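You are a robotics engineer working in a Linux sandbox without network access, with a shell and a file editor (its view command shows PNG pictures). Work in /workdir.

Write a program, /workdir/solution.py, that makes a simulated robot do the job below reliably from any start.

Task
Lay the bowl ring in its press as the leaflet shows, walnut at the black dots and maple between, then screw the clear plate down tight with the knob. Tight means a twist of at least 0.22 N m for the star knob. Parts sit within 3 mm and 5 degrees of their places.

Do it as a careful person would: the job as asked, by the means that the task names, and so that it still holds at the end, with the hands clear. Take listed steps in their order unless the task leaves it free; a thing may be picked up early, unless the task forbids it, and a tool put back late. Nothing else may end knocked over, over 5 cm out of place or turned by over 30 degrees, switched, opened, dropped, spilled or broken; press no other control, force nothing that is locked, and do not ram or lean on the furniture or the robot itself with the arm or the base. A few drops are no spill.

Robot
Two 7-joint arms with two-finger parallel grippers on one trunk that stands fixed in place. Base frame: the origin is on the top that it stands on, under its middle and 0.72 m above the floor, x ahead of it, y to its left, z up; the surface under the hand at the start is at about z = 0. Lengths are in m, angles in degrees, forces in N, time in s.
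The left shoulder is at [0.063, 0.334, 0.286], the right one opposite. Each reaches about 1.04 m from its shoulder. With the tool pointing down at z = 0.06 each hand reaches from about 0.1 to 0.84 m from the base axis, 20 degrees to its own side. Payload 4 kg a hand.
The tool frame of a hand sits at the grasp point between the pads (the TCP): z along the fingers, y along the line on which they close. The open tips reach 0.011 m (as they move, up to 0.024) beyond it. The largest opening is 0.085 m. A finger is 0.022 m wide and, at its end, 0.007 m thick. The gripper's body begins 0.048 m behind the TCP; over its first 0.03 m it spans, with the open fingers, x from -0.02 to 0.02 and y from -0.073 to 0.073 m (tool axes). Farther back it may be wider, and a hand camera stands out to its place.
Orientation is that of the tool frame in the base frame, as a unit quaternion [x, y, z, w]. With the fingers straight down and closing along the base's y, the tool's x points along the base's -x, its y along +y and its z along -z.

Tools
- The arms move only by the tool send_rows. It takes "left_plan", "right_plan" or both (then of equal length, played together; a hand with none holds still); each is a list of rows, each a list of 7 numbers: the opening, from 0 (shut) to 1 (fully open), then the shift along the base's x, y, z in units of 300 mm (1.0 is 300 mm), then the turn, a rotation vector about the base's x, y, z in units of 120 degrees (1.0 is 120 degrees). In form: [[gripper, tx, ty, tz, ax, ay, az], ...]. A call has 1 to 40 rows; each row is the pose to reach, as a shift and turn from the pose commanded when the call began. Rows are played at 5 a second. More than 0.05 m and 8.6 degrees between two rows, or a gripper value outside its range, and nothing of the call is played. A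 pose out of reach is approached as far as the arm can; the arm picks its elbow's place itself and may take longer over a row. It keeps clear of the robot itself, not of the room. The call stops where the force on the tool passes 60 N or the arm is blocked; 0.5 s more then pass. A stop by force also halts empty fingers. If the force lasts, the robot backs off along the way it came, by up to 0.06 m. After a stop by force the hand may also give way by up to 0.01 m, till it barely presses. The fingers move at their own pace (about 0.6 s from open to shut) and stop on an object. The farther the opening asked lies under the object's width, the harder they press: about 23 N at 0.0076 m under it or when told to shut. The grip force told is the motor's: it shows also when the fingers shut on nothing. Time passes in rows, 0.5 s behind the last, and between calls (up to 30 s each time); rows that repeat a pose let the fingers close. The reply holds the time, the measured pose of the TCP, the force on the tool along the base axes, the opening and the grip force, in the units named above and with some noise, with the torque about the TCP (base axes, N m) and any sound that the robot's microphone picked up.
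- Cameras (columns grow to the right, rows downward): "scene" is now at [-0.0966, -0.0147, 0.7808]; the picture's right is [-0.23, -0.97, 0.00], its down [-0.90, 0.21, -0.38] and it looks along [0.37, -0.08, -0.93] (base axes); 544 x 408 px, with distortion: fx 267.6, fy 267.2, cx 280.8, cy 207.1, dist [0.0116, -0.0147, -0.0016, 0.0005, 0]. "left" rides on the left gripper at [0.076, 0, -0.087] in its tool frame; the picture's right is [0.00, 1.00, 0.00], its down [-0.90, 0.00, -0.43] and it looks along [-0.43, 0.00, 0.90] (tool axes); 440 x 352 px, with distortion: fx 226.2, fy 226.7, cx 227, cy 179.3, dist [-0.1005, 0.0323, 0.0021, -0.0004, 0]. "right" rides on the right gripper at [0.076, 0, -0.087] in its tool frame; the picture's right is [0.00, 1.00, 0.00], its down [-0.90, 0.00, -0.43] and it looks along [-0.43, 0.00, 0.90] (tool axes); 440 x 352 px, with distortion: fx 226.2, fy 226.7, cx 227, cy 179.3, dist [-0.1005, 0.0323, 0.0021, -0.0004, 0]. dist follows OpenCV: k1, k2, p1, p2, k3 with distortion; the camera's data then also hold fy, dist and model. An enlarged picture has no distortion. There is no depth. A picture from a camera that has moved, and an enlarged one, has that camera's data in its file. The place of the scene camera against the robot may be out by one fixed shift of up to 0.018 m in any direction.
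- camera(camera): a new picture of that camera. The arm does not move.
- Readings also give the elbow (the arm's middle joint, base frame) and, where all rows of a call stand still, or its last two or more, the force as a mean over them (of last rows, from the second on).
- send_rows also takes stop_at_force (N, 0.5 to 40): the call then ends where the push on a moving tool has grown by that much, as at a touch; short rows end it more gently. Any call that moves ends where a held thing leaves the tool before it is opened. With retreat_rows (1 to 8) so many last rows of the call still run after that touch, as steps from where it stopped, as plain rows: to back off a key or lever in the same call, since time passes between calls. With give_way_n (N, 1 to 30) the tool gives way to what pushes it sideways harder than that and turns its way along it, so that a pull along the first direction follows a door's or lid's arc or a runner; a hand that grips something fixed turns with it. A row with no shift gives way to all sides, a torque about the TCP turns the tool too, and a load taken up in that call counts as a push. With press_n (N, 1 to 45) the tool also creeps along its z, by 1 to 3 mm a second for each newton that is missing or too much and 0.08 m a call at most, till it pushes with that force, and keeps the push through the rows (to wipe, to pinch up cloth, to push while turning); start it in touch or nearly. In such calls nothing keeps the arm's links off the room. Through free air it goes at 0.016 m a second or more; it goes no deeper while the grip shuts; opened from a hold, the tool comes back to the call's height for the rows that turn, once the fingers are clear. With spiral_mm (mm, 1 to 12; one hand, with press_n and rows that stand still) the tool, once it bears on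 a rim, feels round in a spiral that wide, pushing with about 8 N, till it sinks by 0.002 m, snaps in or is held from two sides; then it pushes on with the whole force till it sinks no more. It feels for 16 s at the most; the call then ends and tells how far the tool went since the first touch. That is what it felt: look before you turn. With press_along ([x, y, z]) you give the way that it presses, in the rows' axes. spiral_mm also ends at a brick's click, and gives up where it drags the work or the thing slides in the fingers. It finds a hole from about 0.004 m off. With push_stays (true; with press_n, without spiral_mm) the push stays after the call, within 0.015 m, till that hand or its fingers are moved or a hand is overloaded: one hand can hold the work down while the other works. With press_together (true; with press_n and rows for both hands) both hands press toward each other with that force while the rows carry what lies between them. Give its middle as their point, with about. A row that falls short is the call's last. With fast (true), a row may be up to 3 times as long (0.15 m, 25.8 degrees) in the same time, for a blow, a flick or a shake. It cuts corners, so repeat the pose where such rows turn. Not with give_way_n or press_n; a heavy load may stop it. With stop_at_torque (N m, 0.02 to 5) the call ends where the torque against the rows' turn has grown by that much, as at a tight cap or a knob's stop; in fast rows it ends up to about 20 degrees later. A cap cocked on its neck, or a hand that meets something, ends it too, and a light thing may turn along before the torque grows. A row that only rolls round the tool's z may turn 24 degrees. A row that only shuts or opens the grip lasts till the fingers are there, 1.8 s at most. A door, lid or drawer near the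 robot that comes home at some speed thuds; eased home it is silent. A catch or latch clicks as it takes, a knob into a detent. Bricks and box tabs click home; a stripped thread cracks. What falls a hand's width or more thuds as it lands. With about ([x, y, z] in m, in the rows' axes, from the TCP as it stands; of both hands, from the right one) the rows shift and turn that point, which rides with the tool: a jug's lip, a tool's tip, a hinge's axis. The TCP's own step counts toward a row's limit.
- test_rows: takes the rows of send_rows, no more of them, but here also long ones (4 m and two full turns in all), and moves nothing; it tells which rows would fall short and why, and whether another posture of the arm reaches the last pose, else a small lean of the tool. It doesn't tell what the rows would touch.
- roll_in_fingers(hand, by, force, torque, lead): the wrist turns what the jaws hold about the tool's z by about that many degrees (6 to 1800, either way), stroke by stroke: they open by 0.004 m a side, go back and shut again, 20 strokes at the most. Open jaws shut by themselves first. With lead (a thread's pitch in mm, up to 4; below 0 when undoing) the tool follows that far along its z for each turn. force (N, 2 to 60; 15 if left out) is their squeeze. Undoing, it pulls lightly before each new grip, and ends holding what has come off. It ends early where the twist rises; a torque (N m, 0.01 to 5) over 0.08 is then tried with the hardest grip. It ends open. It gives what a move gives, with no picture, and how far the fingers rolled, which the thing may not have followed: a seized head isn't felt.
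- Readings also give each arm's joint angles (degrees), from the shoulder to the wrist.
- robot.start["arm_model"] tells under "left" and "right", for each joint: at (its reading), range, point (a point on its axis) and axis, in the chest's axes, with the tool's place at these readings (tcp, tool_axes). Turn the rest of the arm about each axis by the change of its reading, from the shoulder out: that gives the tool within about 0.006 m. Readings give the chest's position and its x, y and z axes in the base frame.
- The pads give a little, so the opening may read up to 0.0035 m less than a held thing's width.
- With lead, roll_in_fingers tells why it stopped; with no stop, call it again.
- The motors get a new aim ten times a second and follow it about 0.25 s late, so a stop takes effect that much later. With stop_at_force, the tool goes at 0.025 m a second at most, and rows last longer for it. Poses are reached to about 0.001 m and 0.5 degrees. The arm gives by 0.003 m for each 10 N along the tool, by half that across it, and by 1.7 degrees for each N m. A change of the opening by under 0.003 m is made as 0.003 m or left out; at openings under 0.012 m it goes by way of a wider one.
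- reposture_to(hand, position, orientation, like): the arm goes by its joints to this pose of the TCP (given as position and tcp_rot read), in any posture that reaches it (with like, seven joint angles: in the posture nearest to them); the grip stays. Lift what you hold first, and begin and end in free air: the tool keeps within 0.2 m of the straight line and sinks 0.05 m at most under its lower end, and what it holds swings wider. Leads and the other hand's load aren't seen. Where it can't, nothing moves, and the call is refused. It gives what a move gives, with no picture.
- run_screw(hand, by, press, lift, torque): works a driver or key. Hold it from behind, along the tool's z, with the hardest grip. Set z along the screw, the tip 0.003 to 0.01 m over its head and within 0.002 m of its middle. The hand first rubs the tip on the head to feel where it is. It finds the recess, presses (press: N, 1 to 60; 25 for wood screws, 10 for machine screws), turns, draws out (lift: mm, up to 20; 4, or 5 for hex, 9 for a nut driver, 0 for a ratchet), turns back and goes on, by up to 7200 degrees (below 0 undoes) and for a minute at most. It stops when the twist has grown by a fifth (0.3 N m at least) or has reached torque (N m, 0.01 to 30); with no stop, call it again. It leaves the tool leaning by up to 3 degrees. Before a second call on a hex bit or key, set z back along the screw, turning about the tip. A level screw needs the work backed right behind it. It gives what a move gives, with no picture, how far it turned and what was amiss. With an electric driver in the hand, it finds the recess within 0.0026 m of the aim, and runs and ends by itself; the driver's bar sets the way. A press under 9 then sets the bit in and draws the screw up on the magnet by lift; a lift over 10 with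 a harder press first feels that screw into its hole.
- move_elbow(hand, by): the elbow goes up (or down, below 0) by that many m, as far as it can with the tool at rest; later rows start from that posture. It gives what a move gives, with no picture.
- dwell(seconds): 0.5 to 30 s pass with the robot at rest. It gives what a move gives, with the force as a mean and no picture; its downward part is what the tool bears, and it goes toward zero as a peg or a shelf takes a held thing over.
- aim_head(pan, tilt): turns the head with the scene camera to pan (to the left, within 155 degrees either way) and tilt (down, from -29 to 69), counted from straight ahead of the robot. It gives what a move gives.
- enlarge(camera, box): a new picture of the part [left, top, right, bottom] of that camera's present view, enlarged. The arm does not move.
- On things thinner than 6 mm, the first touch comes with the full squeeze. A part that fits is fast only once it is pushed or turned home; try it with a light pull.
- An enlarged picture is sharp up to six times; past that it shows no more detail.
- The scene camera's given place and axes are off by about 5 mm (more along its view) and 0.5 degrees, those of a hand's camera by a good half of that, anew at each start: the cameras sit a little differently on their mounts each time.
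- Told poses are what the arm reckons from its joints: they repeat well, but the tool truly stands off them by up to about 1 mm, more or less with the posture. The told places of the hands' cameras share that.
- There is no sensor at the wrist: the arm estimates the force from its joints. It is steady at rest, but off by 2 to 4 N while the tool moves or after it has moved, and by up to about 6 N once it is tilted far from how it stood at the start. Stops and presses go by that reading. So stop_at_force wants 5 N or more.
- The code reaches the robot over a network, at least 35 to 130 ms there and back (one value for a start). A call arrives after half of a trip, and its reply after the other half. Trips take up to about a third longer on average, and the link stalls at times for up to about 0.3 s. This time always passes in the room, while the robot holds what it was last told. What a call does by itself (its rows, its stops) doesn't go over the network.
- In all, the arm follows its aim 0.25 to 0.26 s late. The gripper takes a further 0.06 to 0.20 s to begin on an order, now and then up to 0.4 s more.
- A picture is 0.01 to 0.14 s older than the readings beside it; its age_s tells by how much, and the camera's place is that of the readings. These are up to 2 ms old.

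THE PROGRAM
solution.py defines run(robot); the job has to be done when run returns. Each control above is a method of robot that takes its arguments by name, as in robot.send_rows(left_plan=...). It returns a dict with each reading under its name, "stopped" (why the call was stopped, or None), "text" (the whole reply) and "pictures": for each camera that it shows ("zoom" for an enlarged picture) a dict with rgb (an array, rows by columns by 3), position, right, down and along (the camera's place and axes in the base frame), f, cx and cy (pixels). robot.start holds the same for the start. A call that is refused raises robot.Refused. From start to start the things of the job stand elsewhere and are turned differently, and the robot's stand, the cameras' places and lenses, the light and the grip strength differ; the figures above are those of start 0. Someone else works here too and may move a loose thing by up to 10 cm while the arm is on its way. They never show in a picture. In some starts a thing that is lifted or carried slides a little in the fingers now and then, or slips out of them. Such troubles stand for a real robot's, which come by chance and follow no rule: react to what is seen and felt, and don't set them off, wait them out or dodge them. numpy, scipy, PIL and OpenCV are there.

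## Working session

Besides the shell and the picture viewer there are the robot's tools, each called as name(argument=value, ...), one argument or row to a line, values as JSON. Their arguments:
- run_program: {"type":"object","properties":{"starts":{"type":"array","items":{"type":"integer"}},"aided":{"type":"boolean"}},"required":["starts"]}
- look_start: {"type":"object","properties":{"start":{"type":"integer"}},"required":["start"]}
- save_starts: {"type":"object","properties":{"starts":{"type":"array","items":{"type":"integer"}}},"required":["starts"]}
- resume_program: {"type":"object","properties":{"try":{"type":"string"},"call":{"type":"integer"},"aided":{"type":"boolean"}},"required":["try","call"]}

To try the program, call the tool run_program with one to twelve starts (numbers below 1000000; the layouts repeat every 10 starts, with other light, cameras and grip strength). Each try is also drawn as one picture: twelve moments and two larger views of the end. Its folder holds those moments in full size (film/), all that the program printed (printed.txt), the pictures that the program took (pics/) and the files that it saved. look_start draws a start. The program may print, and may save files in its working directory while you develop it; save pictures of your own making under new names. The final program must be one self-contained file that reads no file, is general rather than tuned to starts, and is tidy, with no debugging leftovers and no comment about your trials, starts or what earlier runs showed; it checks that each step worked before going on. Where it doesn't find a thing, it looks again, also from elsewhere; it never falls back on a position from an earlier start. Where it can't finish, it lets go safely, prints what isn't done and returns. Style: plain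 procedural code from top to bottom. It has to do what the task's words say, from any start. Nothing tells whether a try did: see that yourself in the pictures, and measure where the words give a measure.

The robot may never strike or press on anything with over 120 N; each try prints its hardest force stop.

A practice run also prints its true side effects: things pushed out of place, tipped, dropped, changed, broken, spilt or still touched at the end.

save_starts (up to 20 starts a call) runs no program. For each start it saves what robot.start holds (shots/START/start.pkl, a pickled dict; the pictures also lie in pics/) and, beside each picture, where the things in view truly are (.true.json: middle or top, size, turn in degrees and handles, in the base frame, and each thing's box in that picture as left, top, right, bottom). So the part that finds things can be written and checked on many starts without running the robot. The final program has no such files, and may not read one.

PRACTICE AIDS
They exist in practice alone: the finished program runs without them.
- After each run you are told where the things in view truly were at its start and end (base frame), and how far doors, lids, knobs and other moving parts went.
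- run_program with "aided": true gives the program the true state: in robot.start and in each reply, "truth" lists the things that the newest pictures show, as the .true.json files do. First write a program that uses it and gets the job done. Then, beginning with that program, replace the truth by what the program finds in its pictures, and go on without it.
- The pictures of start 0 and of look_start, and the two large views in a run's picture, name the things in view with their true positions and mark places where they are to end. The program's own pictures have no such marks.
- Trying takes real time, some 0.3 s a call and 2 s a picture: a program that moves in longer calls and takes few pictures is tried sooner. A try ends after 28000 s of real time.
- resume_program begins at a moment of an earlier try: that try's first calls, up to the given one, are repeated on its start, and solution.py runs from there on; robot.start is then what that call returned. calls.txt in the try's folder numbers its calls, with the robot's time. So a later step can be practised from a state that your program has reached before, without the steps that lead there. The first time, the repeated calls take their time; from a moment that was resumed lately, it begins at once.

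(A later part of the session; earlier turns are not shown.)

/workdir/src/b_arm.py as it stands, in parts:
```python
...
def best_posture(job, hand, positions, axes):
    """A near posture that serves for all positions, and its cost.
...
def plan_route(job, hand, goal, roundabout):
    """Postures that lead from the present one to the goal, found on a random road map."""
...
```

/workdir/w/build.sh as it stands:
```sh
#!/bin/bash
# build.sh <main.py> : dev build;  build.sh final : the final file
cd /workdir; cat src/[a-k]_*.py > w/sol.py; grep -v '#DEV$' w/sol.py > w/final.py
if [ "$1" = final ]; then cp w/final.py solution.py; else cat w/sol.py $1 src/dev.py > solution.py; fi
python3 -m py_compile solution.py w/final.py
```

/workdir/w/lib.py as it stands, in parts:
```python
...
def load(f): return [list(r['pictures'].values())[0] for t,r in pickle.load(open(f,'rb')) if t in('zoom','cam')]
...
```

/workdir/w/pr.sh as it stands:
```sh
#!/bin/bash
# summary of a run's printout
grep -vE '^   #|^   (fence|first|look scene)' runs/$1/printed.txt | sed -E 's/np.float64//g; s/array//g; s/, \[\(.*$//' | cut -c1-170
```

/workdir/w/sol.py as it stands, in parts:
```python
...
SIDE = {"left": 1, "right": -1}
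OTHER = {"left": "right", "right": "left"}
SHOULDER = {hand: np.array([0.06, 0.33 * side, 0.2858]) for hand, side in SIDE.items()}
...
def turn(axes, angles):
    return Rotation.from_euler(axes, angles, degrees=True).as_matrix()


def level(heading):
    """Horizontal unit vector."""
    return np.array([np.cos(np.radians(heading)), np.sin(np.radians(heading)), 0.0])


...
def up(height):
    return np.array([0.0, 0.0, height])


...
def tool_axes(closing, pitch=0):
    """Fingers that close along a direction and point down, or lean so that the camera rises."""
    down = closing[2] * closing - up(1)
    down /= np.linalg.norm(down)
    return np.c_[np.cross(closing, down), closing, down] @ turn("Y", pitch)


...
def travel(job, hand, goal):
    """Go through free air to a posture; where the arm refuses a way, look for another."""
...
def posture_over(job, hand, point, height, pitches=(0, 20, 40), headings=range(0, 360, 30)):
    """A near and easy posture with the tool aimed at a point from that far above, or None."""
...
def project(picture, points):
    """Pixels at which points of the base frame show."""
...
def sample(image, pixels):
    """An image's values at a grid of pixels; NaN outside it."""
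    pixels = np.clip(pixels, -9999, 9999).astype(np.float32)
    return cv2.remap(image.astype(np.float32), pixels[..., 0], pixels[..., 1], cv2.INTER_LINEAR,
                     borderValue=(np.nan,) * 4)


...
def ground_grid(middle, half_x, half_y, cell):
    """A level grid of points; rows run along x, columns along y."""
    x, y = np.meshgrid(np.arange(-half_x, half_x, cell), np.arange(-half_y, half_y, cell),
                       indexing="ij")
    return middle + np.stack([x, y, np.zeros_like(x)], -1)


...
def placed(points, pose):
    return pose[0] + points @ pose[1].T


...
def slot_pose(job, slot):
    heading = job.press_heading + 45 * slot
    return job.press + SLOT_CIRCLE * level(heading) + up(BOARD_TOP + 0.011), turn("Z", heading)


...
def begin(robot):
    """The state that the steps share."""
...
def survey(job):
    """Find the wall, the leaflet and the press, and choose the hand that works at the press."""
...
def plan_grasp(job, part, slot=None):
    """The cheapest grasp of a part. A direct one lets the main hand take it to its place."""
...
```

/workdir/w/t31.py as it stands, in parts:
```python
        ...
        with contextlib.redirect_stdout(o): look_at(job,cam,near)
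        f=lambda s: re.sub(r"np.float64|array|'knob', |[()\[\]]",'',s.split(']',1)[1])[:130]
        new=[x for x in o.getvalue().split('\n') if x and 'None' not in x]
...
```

```bash
cd /workdir && cat > w/t34.py <<'E'
import sys,pickle,time,importlib; sys.path.insert(0,'w')
import numpy as np
from multiprocessing import Pool
def one(arg):
    name,k=arg; S=importlib.import_module(name)
    s=pickle.load(open(f'shots/{k}/start.pkl','rb')); job=S.begin(S.SimpleNamespace(start=s)); S.survey(job); job.press_heading=0
    rng=np.random.default_rng(k); res=[]
    for hand in S.SIDE:
        job.reading[S.OTHER[hand]+'_joint angles']=S.PARKED; job.reading[hand+'_joint angles']=S.PARKED
        qs=[S.PARKED]
        while len(qs)<16:
            p=job.press+np.r_[rng.uniform(-0.28,0.28),rng.uniform(-0.42,0.42),0.0]
            q=S.best_posture(job,hand,p+S.up(0.125),S.tool_axes(S.level(rng.uniform(0,360)),rng.choice([0,0,13,26,39])))[0]
            if q is not None: qs.append(q)
        for a,b in zip(qs,qs[1:]+qs[:1]):
            job.reading[hand+'_joint angles']=a; t=time.process_time()
            try: r=S.plan_route(job,hand,b,False); res.append((1,len(r),time.process_time()-t,np.abs(np.diff([a]+r,axis=0)).max(1).sum()))
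            except S.NoWay: res.append((0,np.nan,time.process_time()-t,np.nan))
    return res
if __name__=='__main__':
    for name in sys.argv[1:]:
        R=np.array(sum(Pool(2).map(one,[(name,k) for k in range(10)]),[])); print(name,len(R),np.nanmean(R,0).round(3))
E
time python3 w/t34.py final_039 sol
```

```text
final_039 320 [9.94000e-01 1.69200e+00 7.20000e-02 1.52361e+02]
sol 320 [1.00000e+00 1.67800e+00 4.10000e-02 1.51634e+02]
real	0m26.917s
user	0m40.462s
sys	0m0.415s
```

```bash
cd /workdir && w/build.sh final && awk 'length>100' solution.py; md5sum solution.py; cp solution.py w/final_041.py; mkdir -p w/src_041 && cp src/*.py w/src_041/
```

```text
02e9781ac5be55093382a9a82787815d  solution.py
```

run_program(
  starts=[53,51,52,54],
)

```text
start 53: the program ran to its end; ended at 1012 s after 420 calls; force stops 0; side effects: none; picture: runs/042_start53/film.png
truly, at the start (base frame, m): walnut segment middle [0.283, 0.318, 0.011], turned -71.0 degrees; maple segment middle [0.277, 0.007, 0.011], turned -18.0 degrees; walnut segment middle [0.178, 0.036, 0.011], turned 130.0 degrees; walnut segment middle [0.173, 0.32, 0.011], turned 163.0 degrees; maple segment middle [0.294, 0.111, 0.011], turned 67.0 degrees; walnut segment middle [0.228, -0.112, 0.011], turned 66.0 degrees; maple segment middle [-0.033, 0.258, 0.011], turned -25.0 degrees; press plate middle [0.109, 0.56, 0.014], turned -72.0 degrees; star knob middle [-0.045, 0.123, 0.012], turned -134.0 degrees; bowl ring leaflet middle [0.467, 0.174, 0.133], turned -81.0 degrees; long walnut strip middle [0.42, 0.7, 0.011], turned -22.0 degrees
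truly, at the end (base frame, m): walnut segment middle [0.161, 0.251, 0.029], turned 0.0 degrees; maple segment middle [0.124, 0.166, 0.029], turned 135.0 degrees; walnut segment middle [0.21, 0.201, 0.029], turned -90.0 degrees; maple segment middle [0.196, 0.166, 0.029], turned -135.0 degrees; walnut segment middle [0.11, 0.202, 0.029], turned 90.0 degrees; maple segment middle [0.195, 0.236, 0.029], turned -45.0 degrees; walnut segment middle [0.161, 0.151, 0.029], turned 180.0 degrees; maple segment middle [0.125, 0.236, 0.029], turned 45.0 degrees; press plate middle [0.159, 0.2, 0.054], turned 144.0 degrees; star knob middle [0.16, 0.2, 0.079], turned 6.0 degrees; long walnut strip middle [0.42, 0.7, 0.011], turned -22.0 degrees
Mishap: stopped (right hand): the held thing left the tool; the commanded pose is now the measured one.
Mishap: stopped in row 2 (right hand): the held thing left the tool; the commanded pose is now the measured one.
The ring is laid and the plate is screwed down tight.

start 51: the program ran to its end; ended at 916 s after 366 calls; force stops 0; side effects: none; picture: runs/042_start51/film.png
truly, at the start (base frame, m): walnut segment middle [0.275, 0.289, 0.011], turned 66.0 degrees; maple segment middle [0.281, -0.292, 0.011], turned 94.0 degrees; walnut segment middle [0.422, -0.138, 0.011], turned 170.0 degrees; maple segment middle [0.141, 0.246, 0.011], turned 109.0 degrees; walnut segment middle [0.437, 0.367, 0.011], turned 90.0 degrees; maple segment middle [0.165, 0.037, 0.011], turned 1.0 degrees; walnut segment middle [0.235, -0.06, 0.011], turned -107.0 degrees; maple segment middle [0.444, 0.289, 0.011], turned 17.0 degrees; press plate middle [0.175, 0.51, 0.014], turned -102.0 degrees; star knob middle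 [0.166, -0.187, 0.012], turned 175.0 degrees; bowl ring leaflet middle [0.62, 0.011, 0.133], turned -85.0 degrees; long walnut strip middle [0.57, 0.65, 0.011], turned -22.0 degrees
truly, at the end (base frame, m): walnut segment middle [0.36, 0.151, 0.029], turned -90.0 degrees; maple segment middle [0.275, 0.114, 0.029], turned 135.0 degrees; walnut segment middle [0.31, 0.1, 0.029], turned -180.0 degrees; maple segment middle [0.275, 0.186, 0.029], turned 45.0 degrees; walnut segment middle [0.26, 0.15, 0.029], turned 90.0 degrees; maple segment middle [0.346, 0.116, 0.029], turned -135.0 degrees; walnut segment middle [0.31, 0.201, 0.029], turned 0.0 degrees; maple segment middle [0.345, 0.186, 0.029], turned -45.0 degrees; press plate middle [0.31, 0.151, 0.054], turned 119.0 degrees; star knob middle [0.31, 0.15, 0.08], turned -88.0 degrees
Mishap: the maple was not between the fingers.
The ring is laid and the plate is screwed down tight.

start 52: the program ran to its end; ended at 1105 s after 476 calls; force stops 0; side effects: none; picture: runs/042_start52/film.png
truly, at the start (base frame, m): walnut segment middle [0.483, 0.088, 0.011], turned -104.0 degrees; walnut segment middle [0.1, -0.238, 0.011], turned 102.0 degrees; maple segment middle [0.271, 0.056, 0.011], turned -138.0 degrees; walnut segment middle [0.107, -0.156, 0.011], turned 178.0 degrees; maple segment middle [0.413, -0.322, 0.011], turned 45.0 degrees; walnut segment middle [0.388, -0.225, 0.011], turned -17.0 degrees; maple segment middle [0.423, 0.006, 0.011], turned -104.0 degrees; press plate middle [0.239, 0.202, 0.014], turned -95.0 degrees; star knob middle [0.178, -0.378, 0.012], turned -98.0 degrees; bowl ring leaflet middle [0.564, -0.321, 0.133], turned -90.0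 degrees; long maple strip middle [0.51, -0.7, 0.011], turned 18.0 degrees
truly, at the end (base frame, m): walnut segment middle [0.21, -0.2, 0.029], turned 90.0 degrees; maple segment middle [0.295, -0.236, 0.029], turned -135.0 degrees; walnut segment middle [0.26, -0.25, 0.029], turned 180.0 degrees; maple segment middle [0.224, -0.166, 0.029], turned 45.0 degrees; walnut segment middle [0.261, -0.15, 0.029], turned 180.0 degrees; maple segment middle [0.296, -0.165, 0.029], turned -46.0 degrees; walnut segment middle [0.31, -0.2, 0.029], turned -91.0 degrees; maple segment middle [0.225, -0.236, 0.029], turned 135.0 degrees; press plate middle [0.261, -0.2, 0.054], turned -163.0 degrees; star knob middle [0.26, -0.2, 0.079], turned -115.0 degrees
Mishap: stopped in row 3 (left hand): the held thing left the tool; the commanded pose is now the measured one.
Mishap: the walnut lay astray on the press.
Mishap: the walnut lies differently now.
Mishap: the walnut did not come down on the fence.
Mishap: stopped (right hand): the held thing left the tool; the commanded pose is now the measured one.
The ring is laid and the plate is screwed down tight.

start 54: the program ran to its end; ended at 829 s after 327 calls; force stops 0; side effects: none; picture: runs/042_start54/film.png
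truly, at the start (base frame, m): walnut segment middle [0.249, 0.021, 0.011], turned 83.0 degrees; maple segment middle [0.032, 0.238, 0.011], turned 94.0 degrees; walnut segment middle [0.358, 0.141, 0.011], turned -116.0 degrees; walnut segment middle [0.194, 0.371, 0.011], turned 156.0 degrees; maple segment middle [0.206, -0.058, 0.011], turned -150.0 degrees; walnut segment middle [0.317, -0.208, 0.011], turned -96.0 degrees; maple segment middle [0.298, 0.357, 0.011], turned 119.0 degrees; press plate middle [0.318, 0.475, 0.014], turned -89.0 degrees; star knob middle [0.344, 0.035, 0.012], turned 123.0 degrees; bowl ring leaflet middle [0.528, 0.162, 0.133], turned -81.0 degrees; long walnut strip middle [0.47, 0.65, 0.011], turned -22.0 degrees
truly, at the end (base frame, m): walnut segment middle [0.259, 0.151, 0.029], turned -90.0 degrees; maple segment middle [0.174, 0.115, 0.029], turned 135.0 degrees; walnut segment middle [0.209, 0.2, 0.029], turned 0.0 degrees; maple segment middle [0.245, 0.115, 0.029], turned -135.0 degrees; walnut segment middle [0.159, 0.15, 0.029], turned 90.0 degrees; maple segment middle [0.244, 0.186, 0.029], turned -45.0 degrees; walnut segment middle [0.208, 0.1, 0.029], turned 180.0 degrees; maple segment middle [0.174, 0.185, 0.029], turned 45.0 degrees; press plate middle [0.21, 0.151, 0.054], turned 112.0 degrees; star knob middle [0.21, 0.15, 0.079], turned 12.0 degrees
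Mishap: the right arm has no clear way.
The ring is laid and the plate is screwed down tight.
```

```bash
cd /workdir && ls runs/042_start52/pics | grep png | tr '\n' ' ' | tail -c 700; echo; ls runs/039_start40/pics | grep png | tr '\n' ' ' | tail -c 500
```

```text
 217_zoom.png 219_zoom.png 221_zoom.png 223_zoom.png 227_zoom.png 246_scene.png 247_zoom.png 248_zoom.png 249_zoom.png 250_zoom.png 254_zoom.png 260_scene.png 269_scene.png 270_zoom.png 271_zoom.png 272_zoom.png 273_zoom.png 277_zoom.png 298_zoom.png 304_scene.png 315_zoom.png 334_zoom.png 352_zoom.png 371_scene.png 372_zoom.png 373_zoom.png 374_zoom.png 377_right.png 378_zoom.png 381_zoom.png 387_scene.png 399_zoom.png 417_zoom.png 419_zoom.png 421_zoom.png 423_zoom.png 426_zoom.png 428_zoom.png 435_zoom.png 442_scene.png 448_scene.png 449_zoom.png 450_zoom.png 451_zoom.png 452_zoom.png 456_zoom.png 468_zoom.png 471_zoom.png 478_scene.png 488_zoom.png 505_zoom.png 515_zoom.png 523_zoom.png 
63_zoom.png 182_zoom.png 200_zoom.png 220_scene.png 221_zoom.png 224_right.png 225_zoom.png 226_zoom.png 229_zoom.png 236_scene.png 245_zoom.png 247_zoom.png 249_zoom.png 251_zoom.png 253_zoom.png 256_zoom.png 260_scene.png 261_zoom.png 262_zoom.png 267_zoom.png 273_scene.png 282_zoom.png 300_zoom.png 302_zoom.png 304_zoom.png 307_zoom.png 309_zoom.png 311_zoom.png 320_zoom.png 326_scene.png 337_zoom.png 350_zoom.png 353_zoom.png 359_scene.png 368_zoom.png 384_zoom.png 394_zoom.png 401_zoom.png 
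```

```bash
cd /workdir && cat > w/t35.py <<'E'
import sys,json; sys.path.insert(0,'w')
from sol import *
def load(run,i):
    p=json.load(open(f'runs/{run}/pics/{i:03d}_zoom.json')); p={k:(np.array(v) if isinstance(v,list) else v) for k,v in p.items()}
    p['rgb']=cv2.imread(f'runs/{run}/pics/{i:03d}_zoom.png')[...,::-1].copy(); return p
rows=[]
for run,ids,press in (('042_start52',(417,421,426),(.26,-.2)),('039_start40',(300,304,309),(.21,-.15))):
    for i in ids[:2]:
        p=load(run,i); job=SimpleNamespace(press=np.array([*press,0]),press_heading=0); row=[]
        for s in (0,2,4,6,1,3,5,7):
            g=placed(ground_grid(up(0.011),0.02,0.03,0.00026),slot_pose(job,s))
            v=np.nan_to_num(sample(p['rgb'],project(p,g))); c=v[40:110,70:160].reshape(-1,3)
            v=np.clip((v/c.mean(0)-1)*2.2*140+140,0,255).astype(np.uint8).copy(); cv2.putText(v,str(s),(3,15),0,0.5,(255,0,0),2); row.append(v)
        rows.append(np.hstack(row))
cv2.imwrite('w/a.png',np.vstack(rows)[...,::-1])
E
python3 w/t35.py
```

```text
(no output)
```

View /workdir/w/a.png

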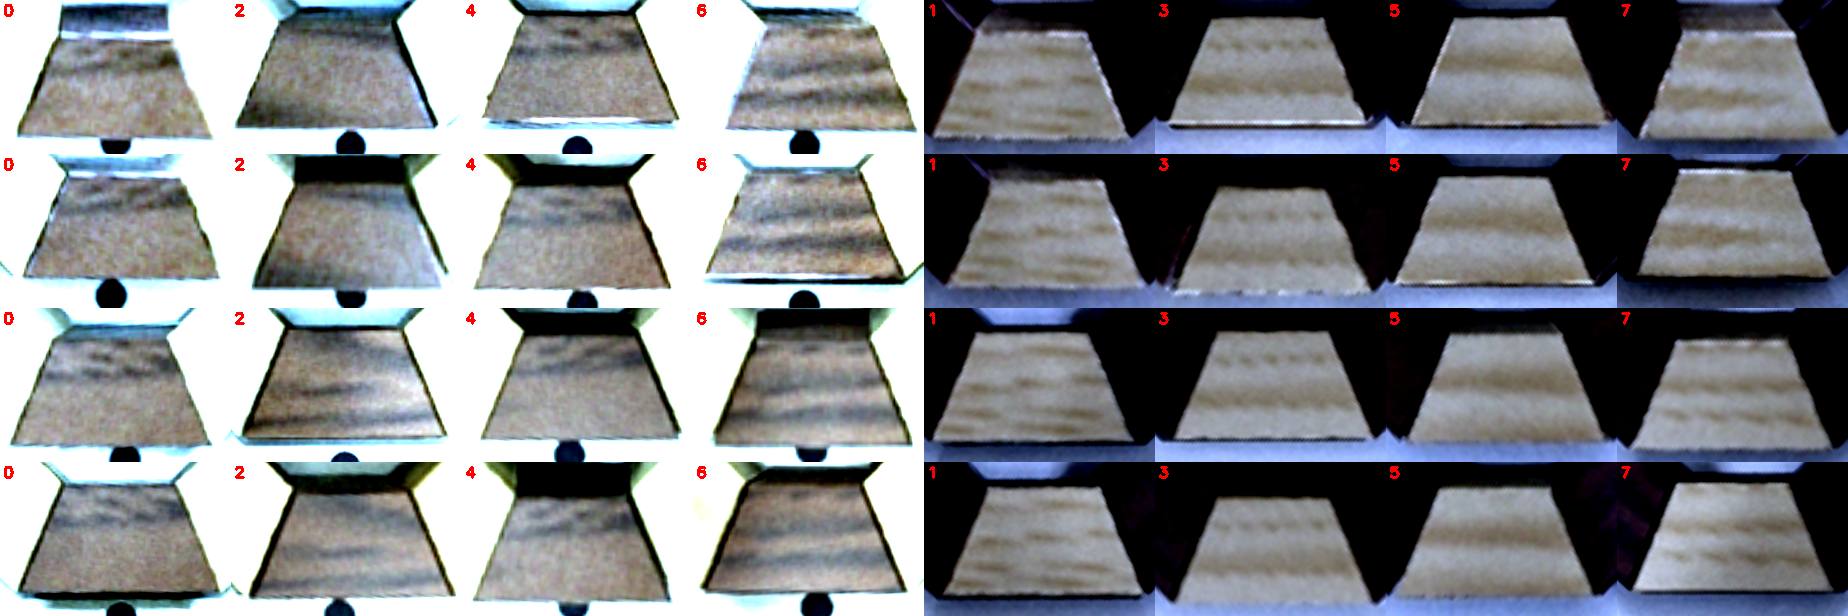

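```bash
cd /workdir && awk '{d=$2-p; if (d>7) print prev " -> " $0, d; p=$2; prev=$0}' runs/042_start54/calls.txt; w/build.sh src/x0.py; cp solution.py w/dev_041.py
```

```text
 -> 1 7.7 s reposture_to 7.7
32 59.8 s send_rows -> 33 69.5 s reposture_to 9.7
59 114.8 s send_rows -> 60 123.6 s reposture_to 8.8
74 142.6 s send_rows -> 75 152.9 s reposture_to 10.3
91 179.5 s send_rows -> 92 191.1 s reposture_to 11.6
98 199.3 s send_rows -> 99 206.5 s reposture_to 7.2
108 221.9 s send_rows -> 109 230.9 s send_rows 9
209 414.1 s send_rows -> 210 421.6 s reposture_to 7.5
224 441.0 s send_rows -> 225 449.5 s reposture_to 8.5
235 469.3 s send_rows -> 236 479.5 s reposture_to 10.2
257 515.6 s enlarge -> 258 526.3 s reposture_to 10.7
300 610.2 s send_rows -> 301 618.1 s reposture_to 7.9
302 620.1 s send_rows -> 303 627.9 s send_rows 7.8
307 632.8 s send_rows -> 308 642.9 s reposture_to 10.1
311 648.4 s send_rows -> 312 712.8 s roll_in_fingers 64.4
312 712.8 s roll_in_fingers -> 313 775.3 s roll_in_fingers 62.5
313 775.3 s roll_in_fingers -> 314 797.2 s roll_in_fingers 21.9
316 799.5 s send_rows -> 317 809.1 s reposture_to 9.6
```

run_program(
  starts=[54,52],
  aided=true,
)

```text
start 54: the program ran to its end; ended at 877 s after 348 calls; force stops 0; side effects: none; picture: runs/043_start54/film.png
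truly, at the start (base frame, m): walnut segment middle [0.249, 0.021, 0.011], turned 83.0 degrees; maple segment middle [0.032, 0.238, 0.011], turned 94.0 degrees; walnut segment middle [0.358, 0.141, 0.011], turned -116.0 degrees; walnut segment middle [0.194, 0.371, 0.011], turned 156.0 degrees; maple segment middle [0.206, -0.058, 0.011], turned -150.0 degrees; walnut segment middle [0.317, -0.208, 0.011], turned -96.0 degrees; maple segment middle [0.298, 0.357, 0.011], turned 119.0 degrees; press plate middle [0.318, 0.475, 0.014], turned -89.0 degrees; star knob middle [0.344, 0.035, 0.012], turned 123.0 degrees; bowl ring leaflet middle [0.528, 0.162, 0.133], turned -81.0 degrees; long walnut strip middle [0.47, 0.65, 0.011], turned -22.0 degrees
truly, at the end (base frame, m): walnut segment middle [0.26, 0.151, 0.029], turned -90.0 degrees; maple segment middle [0.174, 0.116, 0.029], turned 135.0 degrees; walnut segment middle [0.209, 0.2, 0.029], turned 0.0 degrees; maple segment middle [0.245, 0.114, 0.029], turned -135.0 degrees; walnut segment middle [0.16, 0.151, 0.029], turned 90.0 degrees; maple segment middle [0.244, 0.186, 0.029], turned -45.0 degrees; walnut segment middle [0.208, 0.1, 0.029], turned 179.0 degrees; maple segment middle [0.174, 0.185, 0.029], turned 45.0 degrees; press plate middle [0.21, 0.15, 0.054], turned 143.0 degrees; star knob middle [0.21, 0.15, 0.079], turned -104.0 degrees
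, 91, 1, 50, 136]
   #328 roll_ 741.5s r [0.21, 0.1499, 0.1047] [-1.5, 0.1, -0.3] 0.0636 0.0 [78, 38, 10, 91, -8, 50, -65] fingers rolled: 930.0 strokes: 6 [-0.01, -0.17, -0.26]
   #329 roll_ 804.0s r [0.2099, 0.1497, 0.1023] [1.2, 0.1, -1.3] 0.0636 0.0 [94, 41, 35, 93, -29, 54, -168] fingers rolled: 840.0 strokes: 6 [-0.06, 0.26, -0.04]
   #330 roll_ 842.0s r [0.21, 0.1499, 0.1019] [-0.5, 0.1, 0.4] 0.0636 0.0 [61, 40, -17, 91, 14, 50, -8] fingers rolled: 218.0 strokes: 4 stopped: the twist at the wrist rose to the torque asked for [0.05, 0.08, -0.26]
   #331 send_ 843.0s r [0.21, 0.1503, 0.1252] [-0.3, -0.1, -1.9] 0.0636 0.1 [61, 38, -18, 89, 13, 53, -7]
   #332 send_ 844.2s r [0.2098, 0.1503, 0.1251] [-0.3, -0.1, -2.0] 0.0636 0.1 [61, 38, -18, 89, 13, 53, -7]
   #333 repos 852.3s r [0.2082, 0.1503, 0.1247] [-0.4, -0.9, -0.3] 0.0636 0.1 [71, 36, -2, 90, 1, 53, 136]
   #334 enlarge 
   gap knob [-0.0001  0.0001 -0.0002] 28.4 0.68
   #335 send_ 854.3s r [0.2085, 0.1505, 0.1003] [-0.6, 0.1, 0.9] 0.0636 0.1 [71, 39, -2, 91, 1, 49, 136]
   #336 send_ 855.5s r [0.2085, 0.1501, 0.0998] [0.2, 0.4, 0.1] 0.0636 0.0 [73, 38, 0, 91, 0, 49, 125]
   #337 send_ 857.1s r [0.2086, 0.1496, 0.1001] [0.3, -1.1, 1.0] 0.042 29.0 [73, 38, 0, 91, 0, 49, 125]
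   #338 send_ 858.1s r [0.2094, 0.1498, 0.1002] [1.7, -1.4, 0.9] 0.0416 28.6 [74, 38, 3, 91, -2, 49, 123]
   twist 0.23
   #339 send_ 859.1s r [0.2093, 0.1499, 0.1001] [1.2, -2.4, 0.9] 0.0416 29.3 [75, 38, 4, 91, -2, 49, 120]
   twist 0.24
   #340 send_ 860.1s r [0.2092, 0.1499, 0.1001] [3.0, -2.7, 0.6] 0.0416 28.9 [75, 38, 4, 91, -3, 49, 117]
   twist 0.27
   #341 send_ 861.1s r [0.209, 0.1499, 0.1] [3.2, -2.3, 0.5] 0.0416 28.8 [76, 38, 5, 91, -4, 49, 114]
   twist 0.28
   #342 send_ 862.1s r [0.2091, 0.15, 0.1] [1.4, -3.9, 0.3] 0.0416 28.9 [76, 38, 6, 91, -5, 49, 110]
   twist 0.42
   #343 send_ 863.5s r [0.2085, 0.1507, 0.1002] [0.8, 0.3, 0.2] 0.0636 0.1 [76, 38, 6, 92, -5, 49, 109]
   #344 send_ 864.5s r [0.2084, 0.1503, 0.1254] [0.2, 1.0, -1.2] 0.0636 0.1 [76, 36, 6, 90, -4, 52, 109]
   #345 enlarge 
   gap knob [ 0.      0.0002 -0.0004] 15.8 0.68
The ring is laid and the plate is screwed down tight.
   #346 repos 866.6s r [0.2144, 0.0029, 0.2099] [-0.5, 3.1, -0.7] 0.0636 0.1 [74, 19, 8, 102, 1, 65, 105]
   #347 repos 873.0s r [0.4359, -0.3583, 0.251] [0.2, 1.7, 0.0] 0.0636 0.1 [-52, 27, -68, 101, 27, 70, 70]
   #348 repos 877.3s r [0.0593, -0.6925, 0.268] [1.2, 0.7, -1.1] 0.0636 0.1 [-89, 9, 1, 103, 0, 66, 0]
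real 980

start 52: the program ran to its end; ended at 931 s after 378 calls; force stops 0; side effects: none; picture: runs/043_start52/film.png
truly, at the start (base frame, m): walnut segment middle [0.483, 0.088, 0.011], turned -104.0 degrees; walnut segment middle [0.1, -0.238, 0.011], turned 102.0 degrees; maple segment middle [0.271, 0.056, 0.011], turned -138.0 degrees; walnut segment middle [0.107, -0.156, 0.011], turned 178.0 degrees; maple segment middle [0.413, -0.322, 0.011], turned 45.0 degrees; walnut segment middle [0.388, -0.225, 0.011], turned -17.0 degrees; maple segment middle [0.423, 0.006, 0.011], turned -104.0 degrees; press plate middle [0.239, 0.202, 0.014], turned -95.0 degrees; star knob middle [0.178, -0.378, 0.012], turned -98.0 degrees; bowl ring leaflet middle [0.564, -0.321, 0.133], turned -90.0 degrees; long maple strip middle [0.51, -0.7, 0.011], turned 18.0 degrees
truly, at the end (base frame, m): walnut segment middle [0.26, -0.251, 0.029], turned 180.0 degrees; maple segment middle [0.295, -0.236, 0.029], turned -135.0 degrees; walnut segment middle [0.21, -0.201, 0.029], turned 90.0 degrees; maple segment middle [0.225, -0.236, 0.029], turned -45.0 degrees; walnut segment middle [0.259, -0.151, 0.029], turned 0.0 degrees; maple segment middle [0.296, -0.166, 0.029], turned -45.0 degrees; walnut segment middle [0.31, -0.201, 0.029], turned -90.0 degrees; maple segment middle [0.224, -0.166, 0.029], turned 45.0 degrees; press plate middle [0.261, -0.2, 0.054], turned 175.0 degrees; star knob middle [0.26, -0.2, 0.08], turned -120.0 degrees
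.2607, -0.2001, 0.1257] [-1.5, -1.3, -0.5] 0.0536 0.0 [42, 58, -59, 73, 49, 74, 108]
   #358 send_ 736.5s l [0.2603, -0.2001, 0.1244] [-1.6, -1.1, 0.0] 0.0636 0.0 [42, 58, -59, 73, 49, 74, 108]
   #359 repos 747.6s l [0.3867, -0.1798, 0.1549] [-1.0, -0.6, 0.3] 0.0636 0.0 [52, 48, -10, 61, 8, 70, -96]
   #360 repos 750.4s l [0.2605, -0.2005, 0.1257] [1.4, -1.9, -0.4] 0.0636 0.0 [69, 44, 0, 75, 0, 60, -138]
   #361 enlarge 
   gap knob [-0.0002  0.0001  0.0061] 45.6 0.65
   #362 send_ 752.1s l [0.2603, -0.2006, 0.1065] [0.1, -1.3, 0.4] 0.0636 0.0 [69, 45, 0, 76, 0, 58, -138]
   #363 roll_ 819.1s l [0.2607, -0.2004, 0.1027] [0.6, -0.8, 0.1] 0.0636 0.1 [44, 56, -51, 75, 45, 68, 140] fingers rolled: 1030.0 strokes: 6 [0.26, 0.12, 0.04]
   #364 roll_ 879.2s l [0.2601, -0.1995, 0.1008] [-0.3, -1.5, -0.3] 0.0636 0.0 [43, 58, -54, 75, 47, 70, 159] fingers rolled: 740.0 strokes: 5 [0.14, 0.02, -0.08]
   #365 roll_ 902.0s l [0.2601, -0.1995, 0.1009] [0.1, -0.6, 0.8] 0.0623 0.1 [59, 47, -19, 76, 16, 58, 23] fingers rolled: 17.0 strokes: 2 stopped: the twist at the wrist rose to the torque asked for [0.06, 0.07, 0.04]
   #366 send_ 903.0s l [0.2602, -0.1996, 0.1251] [0.9, -0.6, -0.1] 0.0623 0.1 [58, 45, -19, 75, 15, 61, 24]
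   #367 send_ 904.1s l [0.26, -0.1997, 0.1246] [0.8, -0.7, -0.1] 0.0623 0.1 [58, 45, -19, 75, 15, 61, 24]
   #368 repos 913.1s l [0.26, -0.2008, 0.1251] [0.3, -0.1, 0.2] 0.0623 0.1 [70, 44, 1, 75, -1, 60, -138]
   #369 enlarge 
   gap knob [0.     0.     0.0001] -0.4 0.68
   #370 send_ 915.1s l [0.2602, -0.2007, 0.1004] [-0.4, -0.4, 1.5] 0.0623 0.1 [70, 45, 1, 76, -1, 57, -137]
   #371 send_ 916.3s l [0.26, -0.2009, 0.1009] [-0.7, -1.9, 0.4] 0.0623 0.1 [68, 46, 0, 76, 0, 57, -127]
   #372 send_ 917.8s l [0.2597, -0.2007, 0.1008] [-0.8, -0.6, 2.4] 0.0428 25.0 [68, 46, 0, 76, 0, 57, -127]
   #373 send_ 918.8s l [0.2597, -0.2005, 0.1007] [-1.4, -0.5, 0.2] 0.0428 24.4 [68, 46, -1, 76, 1, 57, -125]
   twist 0.51
   #374 send_ 920.4s l [0.2597, -0.2005, 0.1007] [-0.4, -0.5, -0.2] 0.0636 0.1 [68, 46, -1, 76, 1, 57, -124]
   #375 send_ 921.4s l [0.2602, -0.2005, 0.125] [0.5, -0.2, 0.4] 0.0636 0.0 [68, 44, -1, 75, 1, 60, -124]
   #376 enlarge 
   gap knob [ 0.0002 -0.0001 -0.0004] -0.5 0.69
The ring is laid and the plate is screwed down tight.
   #377 repos 926.1s l [0.3859, 0.3464, 0.1751] [0.5, -0.2, 0.3] 0.0636 0.0 [-10, 13, -8, 119, 2, 47, -76]
   #378 repos 930.8s l [0.0594, 0.6925, 0.2685] [0.6, 0.1, 0.5] 0.0636 0.1 [-87, 9, 3, 103, 0, 67, 1]
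real 976
```

```bash
cd /workdir && cp w/final_041.py solution.py; grep -nE 'Mishap|REFUSED' runs/043_start5[24]/printed.txt | cut -c1-260
```

```text
runs/043_start52/printed.txt:231:Mishap: stopped in row 5 (left hand): the held thing left the tool; the commanded pose is now the measured one.
runs/043_start54/printed.txt:150:Mishap: the right arm has no clear way.
```

```bash
cd /workdir; md5sum solution.py w/final_041.py; sed -n 132,172p runs/043_start54/printed.txt | sed -E 's/np.float64//g; s/array//g' | cut -c1-190
```

```text
02e9781ac5be55093382a9a82787815d  solution.py
02e9781ac5be55093382a9a82787815d  w/final_041.py
   #94 send_ 192.5s r [0.3161, -0.2074, 0.0599] [-0.4, 0.7, 0.9] 0.0407 0.0 [24, 25, -1, 135, 1, 19, 57]
   #95 send_ 194.1s r [0.3158, -0.2077, 0.034] [-0.5, 1.6, 2.3] 0.0407 0.0 [24, 30, 0, 136, 2, 13, 56]
   #96 send_ 195.7s r [0.316, -0.2076, 0.0343] [-0.4, 1.6, 2.7] 0.028 28.3 [24, 30, 0, 136, 2, 13, 56]
   #97 send_ 197.2s r [0.3156, -0.2079, 0.0459] [-0.9, 0.9, -1.9] 0.028 28.2 [24, 27, -1, 136, 2, 16, 56]
   #98 send_ 198.8s r [0.3162, -0.2071, 0.1319] [-0.8, 1.3, -1.5] 0.028 28.9 [23, 13, -2, 130, 1, 36, 57]
   #99 repos 206.1s r [0.2086, 0.0954, 0.125] [-0.3, 0.2, 0.0] 0.028 28.9 [71, 31, 1, 101, -1, 47, -69]
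   #100 send_ 207.3s r [0.2087, 0.0956, 0.0845] [1.6, 0.1, 1.5] 0.028 28.9 [71, 35, 1, 103, -1, 41, -69]
   #101 send_ 209.3s r [0.2085, 0.0958, 0.0591] [-1.0, 0.4, 1.3] 0.028 29.1 [71, 38, 1, 104, -1, 37, -69] stopped in row 2 (right hand): the force on the tool changed by as much as was asked
   fence 0.0071
   #102 send_ 210.1s r [0.2082, 0.1005, 0.0601] [-0.4, -0.1, 0.6] 0.028 28.9 [71, 38, 1, 103, -1, 38, -69]
   #103 send_ 211.4s r [0.2084, 0.1005, 0.0553] [-0.2, 0.6, 1.7] 0.028 28.8 [71, 38, 1, 103, -1, 37, -69] stopped in row 1 (right hand): the force on the tool changed by as much as was asked
   #104 send_ 216.0s r [0.2092, 0.1006, 0.052] [1.0, -1.9, 8.9] 0.028 29.1 [71, 39, 1, 103, -1, 37, -69]
   depth 0.0071
   #105 send_ 216.8s r [0.2092, 0.1006, 0.052] [1.1, -0.7, 5.3] 0.028 28.5 [71, 39, 1, 103, -1, 37, -69]
   #106 send_ 218.6s r [0.2091, 0.1005, 0.0521] [-0.7, 0.3, 0.6] 0.034 0.1 [71, 39, 1, 103, -1, 37, -69]
   #107 send_ 220.0s r [0.2083, 0.1004, 0.1238] [0.9, 0.1, 0.1] 0.034 0.1 [71, 31, 1, 100, -1, 48, -69]
grasp maple right 26 [ 0.09 -1.    0.  ] 0.052 False 0.0 14.9
   #108 send_ 221.7s r [0.2083, 0.1005, 0.1234] [0.8, 0.3, 0.3] 0.0648 0.2 [71, 31, 1, 100, -1, 48, -69]
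Mishap: the right arm has no clear way.
grasp maple right 0 [ 0.51 -0.86  0.  ] 0.028 True 0.0 1.4
   #109 send_ 230.8s r [0.2083, 0.1005, 0.1233] [0.8, 0.2, 0.4] 0.0407 0.0 [71, 31, 1, 100, -1, 48, -69]
   #110 repos 233.6s r [0.2054, -0.059, 0.1255] [0.8, 2.2, 0.4] 0.0407 0.0 [59, 16, -2, 127, 1, 35, -32]
   #111 enlarge 
   look right maple [ 0.206 -0.058] ('maple', ([ 0.2051, -0.057 ,  0.011 ]), (-150.0), ([0., 0., 1.]), (0.73), [])
   #112 send_ 235.4s r [0.2044, -0.057, 0.06] [1.5, 0.4, 0.7] 0.0407 0.0 [60, 27, -1, 130, 1, 22, -33]
   #113 send_ 237.0s r [0.2054, -0.057, 0.0337] [-0.4, -0.3, 1.8] 0.0407 0.1 [61, 31, 0, 132, 2, 16, -33]
   #114 send_ 238.4s r [0.2054, -0.0569, 0.0339] [-0.4, 0.1, 1.5] 0.028 29.0 [61, 31, -1, 132, 2, 16, -33]
   #115 send_ 239.9s r [0.2049, -0.0573, 0.0462] [0.3, 0.5, -2.0] 0.028 28.9 [61, 29, -1, 131, 1, 18, -33]
   #116 send_ 241.5s r [0.205, -0.0568, 0.1324] [0.0, -0.3, -1.8] 0.028 28.7 [60, 16, -2, 126, 1, 37, -33]
   #117 repos 247.1s r [0.2474, 0.1893, 0.1251] [0.5, -0.9, 0.8] 0.028 29.5 [69, 42, -2, 78, 1, 59, 63]
   #118 send_ 248.1s r [0.2474, 0.1893, 0.0856] [-0.9, 0.9, -0.9] 0.028 29.1 [68, 45, -2, 80, 2, 53, 63]
   #119 send_ 250.1s r [0.2474, 0.1893, 0.0587] [-0.6, 0.2, 1.1] 0.028 28.4 [68, 47, -2, 82, 2, 50, 62] stopped in row 2 (right hand): the force on the tool changed by as much as was asked; 
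   fence 0.0067
   #120 send_ 251.1s r [0.2441, 0.1859, 0.0598] [0.3, 1.6, 0.2] 0.028 28.8 [68, 47, -2, 83, 2, 49, 62]
   #121 send_ 252.2s r [0.2435, 0.1853, 0.0559] [1.1, 0.2, -0.1] 0.028 28.8 [68, 47, -2, 83, 2, 49, 62] stopped in row 1 (right hand): the force on the tool changed by as much as was asked; 
   #122 send_ 256.8s r [0.2443, 0.1858, 0.0517] [1.4, -1.3, 8.4] 0.028 28.7 [68, 47, -2, 83, 2, 48, 62]
   depth 0.007
   #123 send_ 257.6s r [0.2443, 0.1857, 0.0517] [1.7, -0.3, 4.9] 0.028 28.7 [68, 47, -2, 83, 2, 48, 62]
   #124 send_ 259.6s r [0.2441, 0.1857, 0.0518] [1.2, 1.0, 1.1] 0.0336 0.0 [68, 47, -2, 83, 2, 48, 62]
   #125 send_ 261.0s r [0.2441, 0.1858, 0.1241] [0.1, 1.0, -2.2] 0.034 0.1 [68, 42, -3, 80, 3, 58, 62]
grasp maple right 13 [ 0.87  0.5  -0.  ] 0.028 False 0.0 7.8
```

```bash
cd /workdir && w/pr.sh 043_start54 | grep -vE '^   (slot|depth|twist)' | sed -n 8,60p
```

```text
   look right walnut [0.194 0.37 ] ('walnut', ([0.1931, 0.3714, 0.011 ]), (-204.1), ([0., 0., 1.]), (0.74), [])
   set aside at [0.21  0.32  0.011] [0. 0. 1.]
grasp walnut right 0 [-0.9  -0.44  0.  ] 0.028 True 0.0 2.4
   look right walnut [0.208 0.319] ('walnut', ([0.209 , 0.3194, 0.011 ]), (-244.1), ([0., 0., 1.]), (0.7)
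   look right maple [0.291 0.357] None
grasp walnut right 0 [ 0.99 -0.1   0.  ] 0.028 True 0.0 2.2
   look right walnut [ 0.317 -0.208] ('walnut', ([ 0.316 , -0.2072,  0.011 ]), (-95.6), ([0., 0., 1.]), (0.7), [])
grasp maple right 26 [ 0.09 -1.    0.  ] 0.052 False 0.0 14.9
Mishap: the right arm has no clear way.
grasp maple right 0 [ 0.51 -0.86  0.  ] 0.028 True 0.0 1.4
   look right maple [ 0.206 -0.058] ('maple', ([ 0.2051, -0.057 ,  0.011 ]), (-150.0), ([0., 0., 1.]), (0.73), [])
grasp maple right 13 [ 0.87  0.5  -0.  ] 0.028 False 0.0 7.8
   look right maple [0.295 0.356] ('maple', ([0.2961, 0.3571, 0.011 ]), (-240.7), ([0., 0., 1.]), (0.77), [])
   set aside at [0.25  0.32  0.011] [0. 0. 1.]
grasp maple right 0 [ 0.87  0.49 -0.  ] 0.028 True 0.0 1.2
   look right maple [0.249 0.319] ('maple', ([0.249 , 0.3209, 0.011 ]), (-240.4), ([0., 0., 1.]), (0.73), [])
grasp maple right 26 [ 0.08 -1.    0.  ] 0.052 False 0.0 15.2
   look right maple [0.03  0.238] ('maple', ([0.0301, 0.2377, 0.011 ]), (-265.6), ([0., 0., 1.]), (0.69)
   set aside at [0.21  0.32  0.011] [0. 0. 1.]
grasp maple right 0 [ 0.57 -0.82  0.  ] 0.028 True 0.0 1.9
   look right maple [0.208 0.321] ('maple', ([0.2077, 0.3217, 0.011 ]), (-146.2), ([0., 0., 1.]), (0.72), [])
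   look left maple [0.094 0.42 ] ('maple', ([0.0929, 0.4183, 0.011 ]), (51.6), ([0., 0., 1.]), (0.76)
grasp maple left 39 [-0.78  0.62  0.  ] 0.028 False 0.0 12.7
   look left maple [0.09  0.421] ('maple', ([0.0902, 0.4212, 0.011 ]), (51.6), ([0., 0., 1.]), (0.78)
   set aside at [0.19  0.32  0.011] [0. 0. 1.]
grasp maple left 26 [-0.2   0.98  0.  ] 0.028 False 0.0 10.4
   look left maple [0.188 0.323] ('maple', ([0.1888, 0.3225, 0.011 ]), (10.9), ([0., 0., 1.]), (0.81), [])
   set aside at [ 0.17  -0.02   0.011] [0. 0. 1.]
grasp maple right 0 [ 0.78 -0.63 -0.  ] 0.028 True 0.0 2.3
   look right maple [ 0.168 -0.019] ('maple', ([ 0.1682, -0.0201,  0.011 ]), (50.8), ([0., 0., 1.]), (0.74), [])
grasp plate left 0 [ 0.31 -0.95 -0.  ] 0.036 False 0.0 7.3
   look left plate [0.317 0.472] ('plate', ([0.3198, 0.4735, 0.019 ]), (-78.2), ([0., 0., 1.]), (0.78)
   set aside at [ 0.25  -0.06   0.019] [0. 0. 1.]
grasp plate right 0 [-0.31 -0.95  0.  ] 0.036 True 0.0 0.5
   look right plate [ 0.246 -0.058] ('plate', ([ 0.2494, -0.0587,  0.019 ]), (-97.9), ([0., 0., 1.]), (0.73)
   plate at 0.0
   gap plate [0.     0.     0.0004] -2.9 0.61
grasp knob right 0 [-0.67 -0.74 -0.  ] 0.043 True 0.0 0.2
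   look right knob [0.341 0.037] ('knob', ([0.3426, 0.0355, 0.0165]), (-88.6), ([0., 0., 1.]), (0.75)
   knob at 0.0026
   gap knob [-0.0002  0.0003  0.0064] 34.0 0.68
   gap knob [-0.0001  0.0001 -0.0002] 28.4 0.68
   gap knob [ 0.      0.0002 -0.0004] 15.8 0.68
The ring is laid and the plate is screwed down tight.
real 980
```

```bash
cd /workdir && n=$(grep -n 'grasp maple right 26' runs/043_start54/printed.txt | tail -1 | cut -d: -f1); sed -n "$n,$((n+20))p" runs/043_start54/printed.txt | cut -c1-140
cat > w/t36.py <<'E'
import sys,pickle,time,importlib; sys.path.insert(0,'w')
import numpy as np
from multiprocessing import Pool
# hard routes: to and from grasps of parts near the columns and the trunk
def cases(k):
    import final_041 as S
    s=pickle.load(open(f'shots/{k}/start.pkl','rb')); job=S.begin(S.SimpleNamespace(start=s)); S.survey(job); job.press_heading=0
    rng=np.random.default_rng(k); out=[]
    for h in S.SIDE: job.reading[h+'_joint angles']=S.PARKED
    home={h:S.posture_over(job,h,np.array([0.28,-0.05*S.SIDE[h],0]),0.125) for h in S.SIDE}
    home[job.main]=S.posture_over(job,job.main,job.press,0.125)
    for h in S.SIDE: job.reading[h+'_joint angles']=home[h] if h==job.main else S.PARKED
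    while len(out)<7:
        c=S.SHOULDER[S.OTHER[job.main]]*[1,1,0] if rng.random()<0.75 else np.zeros(3)
        p=c+rng.uniform(0.085,0.15)*S.level(rng.uniform(0,360))+S.up(0.011)
        if np.abs(p-job.press)[:2].max()<0.125 or p[0]<-0.1: continue
        part=S.SimpleNamespace(kind='maple',position=p,axes=S.turn('Z',rng.uniform(0,360)),clutter=S.NO_POINTS)
        try: g=S.plan_grasp(job,part,1)
        except S.Trouble: out.append((k,None,p,None,None)); continue
        out.append((k,g.hand,p,home[g.hand],g.posture))
    return out
def one(arg):
    name,(k,hand,p,a,b)=arg; S=importlib.import_module(name)
    s=pickle.load(open(f'shots/{k}/start.pkl','rb')); job=S.begin(S.SimpleNamespace(start=s)); S.survey(job); job.press_heading=0
    job.reading[S.OTHER[hand]+'_joint angles']=S.PARKED; job.reading[hand+'_joint angles']=a; ok=0; t=time.process_time()
    for i in range(4):
        try: S.plan_route(job,hand,b,False); ok+=1
        except S.NoWay: pass
    return ok,(time.process_time()-t)/4
if __name__=='__main__':
    import os
    if not os.path.exists('w/t36.pkl'): pickle.dump(sum(Pool(2).map(cases,range(10)),[]),open('w/t36.pkl','wb'))
    C=pickle.load(open('w/t36.pkl','rb')); print('unreachable',[(c[0],c[2][:2].round(2).tolist()) for c in C if c[1] is None]); C=[c for c in C if c[1]]
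    for name in sys.argv[1:]:
        R=np.array(Pool(2).map(one,[(name,c) for c in C],1)); print(name,len(R),np.bincount(R[:,0].astype(int),minlength=5),R[:,1].mean().round(2))
        for c,r in zip(C,R):
            if r[0]<3: print('   ',int(r[0]),c[0],c[1],c[2][:2].round(2),c[4].round())
E
time python3 w/t36.py final_041
```

```text
grasp maple right 26 [ 0.08 -1.    0.  ] 0.052 False 0.0 15.2
   #164 send_ 323.9s r [0.0602, -0.6926, 0.2678] [0.6, 0.2, -0.4] 0.0648 0.1 [-86, 9, 3, 103, 0, 67, 0]
   #165 repos 328.7s r [0.3189, -0.2759, 0.1507] [-0.3, -1.6, 0.8] 0.0648 0.1 [-30, 14, -48, 130, 16, 41, -76]
   #166 repos 330.9s r [0.2993, -0.1401, 0.1646] [0.8, -0.2, -1.2] 0.0648 0.0 [0, 17, -46, 122, 17, 46, -99]
   #167 repos 335.2s r [-0.028, 0.1371, 0.2025] [2.0, 0.0, -1.0] 0.0648 0.2 [81, 31, -30, 88, 17, 64, -50]
   #168 repos 340.3s r [-0.0402, 0.2337, 0.1248] [-1.0, -2.1, 0.2] 0.0648 0.1 [93, 58, -43, 66, 57, 87, -135]
   #169 enlarge 
   look right maple [0.03  0.238] ('maple', array([0.0301, 0.2377, 0.011 ]), np.float64(-265.6), array([0., 0., 1.]), np.float64(0.69), [('m
   #170 send_ 342.1s r [-0.0048, 0.2347, 0.0544] [-0.8, 1.2, 1.3] 0.0648 0.0 [90, 62, -41, 72, 61, 79, -139]
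   #171 send_ 343.8s r [0.0076, 0.2358, 0.0313] [-1.7, 0.0, -1.2] 0.0648 0.1 [89, 64, -40, 73, 62, 76, -140]
   #172 send_ 345.2s r [0.0073, 0.2359, 0.0316] [-1.8, 0.1, -0.9] 0.0524 28.2 [89, 64, -40, 73, 62, 76, -140]
   #173 send_ 346.7s r [0.0074, 0.2359, 0.0436] [-0.1, -1.6, -2.7] 0.0524 28.7 [89, 62, -40, 73, 62, 77, -139]
   #174 send_ 348.3s r [0.0072, 0.2358, 0.1293] [-0.8, 0.6, -2.1] 0.0524 28.6 [88, 56, -43, 70, 57, 84, -133]
   #175 camera 
   set aside at [0.21  0.32  0.011] [0. 0. 1.]
   #176 repos 352.6s r [0.0631, 0.1296, 0.1796] [0.1, 0.8, -1.9] 0.0524 28.5 [82, 28, -10, 94, 5, 57, -126]
   #177 repos 363.6s r [0.2232, 0.3008, 0.1296] [-2.5, -0.3, 0.7] 0.0524 28.9 [65, 46, 0, 75, -30, 48, 77]
   #178 send_ 365.0s r [0.2233, 0.3007, 0.0521] [0.2, -0.3, 1.8] 0.0524 28.7 [64, 53, -1, 78, -33, 39, 83]
   #179 send_ 366.8s r [0.2229, 0.3009, 0.0315] [0.4, -0.6, 2.9] 0.0524 28.6 [63, 55, -2, 78, -33, 37, 84] stopped in row 2 (right hand): th
   #180 send_ 368.2s r [0.2229, 0.3009, 0.0314] [0.4, -0.5, 2.6] 0.0652 0.1 [63, 55, -2, 78, -33, 37, 84]
   #181 send_ 369.2s r [0.2315, 0.288, 0.0633] [-0.3, 1.4, -1.1] 0.0652 0.0 [62, 51, -2, 80, -32, 39, 84]
unreachable [(9, [-0.08, -0.06]), (9, [-0.08, 0.03])]
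final_041 68 [ 3  0  0  3 62] 0.35
    0 3 right [-0.04  0.27] [ 130.   71.   59.   41.  -28.   91. -101.]
    0 5 right [-0.02  0.3 ] [ 132.   72.   42.   36.   -2.   90. -104.]
    0 6 left [-0.06 -0.11] [ 130.   68.   27.   40.   -2.  107. -141.]
real	0m56.396s
user	1m43.007s
sys	0m2.394s
```

```bash
cd /workdir && cat > w/t37.py <<'E'
import sys,pickle,time,importlib,io,contextlib; sys.path.insert(0,'w')
import numpy as np
from multiprocessing import Pool
# attempts till a hard-lying part is reached (planning only)
def one(arg):
    name,k,i=arg; S=importlib.import_module(name)
    s=pickle.load(open(f'shots/{k}/start.pkl','rb')); job=S.begin(S.SimpleNamespace(start=s)); S.survey(job); job.press_heading=0
    rng=np.random.default_rng(100*k+i)
    for h in S.SIDE: job.reading[h+'_joint angles']=S.PARKED
    while True:
        c=S.SHOULDER[S.OTHER[job.main]]*[1,1,0] if rng.random()<0.75 else np.zeros(3)
        p=c+rng.uniform(0.075,0.15)*S.level(rng.uniform(90,270))+S.up(0.011)
        if np.abs(p-job.press)[:2].max()>0.125 and p[0]>-0.1 and (c.any() or abs(p[1])>0.07): break
    part=S.SimpleNamespace(kind='maple',position=p,axes=S.turn('Z',rng.uniform(0,360)),clutter=S.NO_POINTS)
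    S.command=lambda *a,**k: None
    hist=[]
    for n in range(1,13):
        try:
            with contextlib.redirect_stdout(io.StringIO()): g=S.plan_grasp(job,part,1)
        except S.Trouble: return 0,k,p[:2].round(2),hist
        job.failed_grasps.append(g.tool); hist.append((g.hand[0],int(g.posture[0]),round(g.cost)))
        try: S.travel(job,g.hand,g.posture); return n,k,p[:2].round(2),hist
        except S.Trouble: pass
    return 99,k,p[:2].round(2),hist
if __name__=='__main__':
    for name in sys.argv[1:]:
        R=Pool(2).map(one,[(name,k,i) for k in range(10) for i in range(5)],1); print(name,np.unique([r[0] for r in R],return_counts=True))
        for r in R:
            if r[0]!=1: print('  ',*r)
E
time python3 w/t37.py final_041
```

```text
final_041 (array([0, 1]), array([ 2, 48]))
   0 1 [-0.09  0.07] []
   0 9 [0.04 0.25] []
real	0m13.526s
user	0m24.440s
sys	0m0.287s
```

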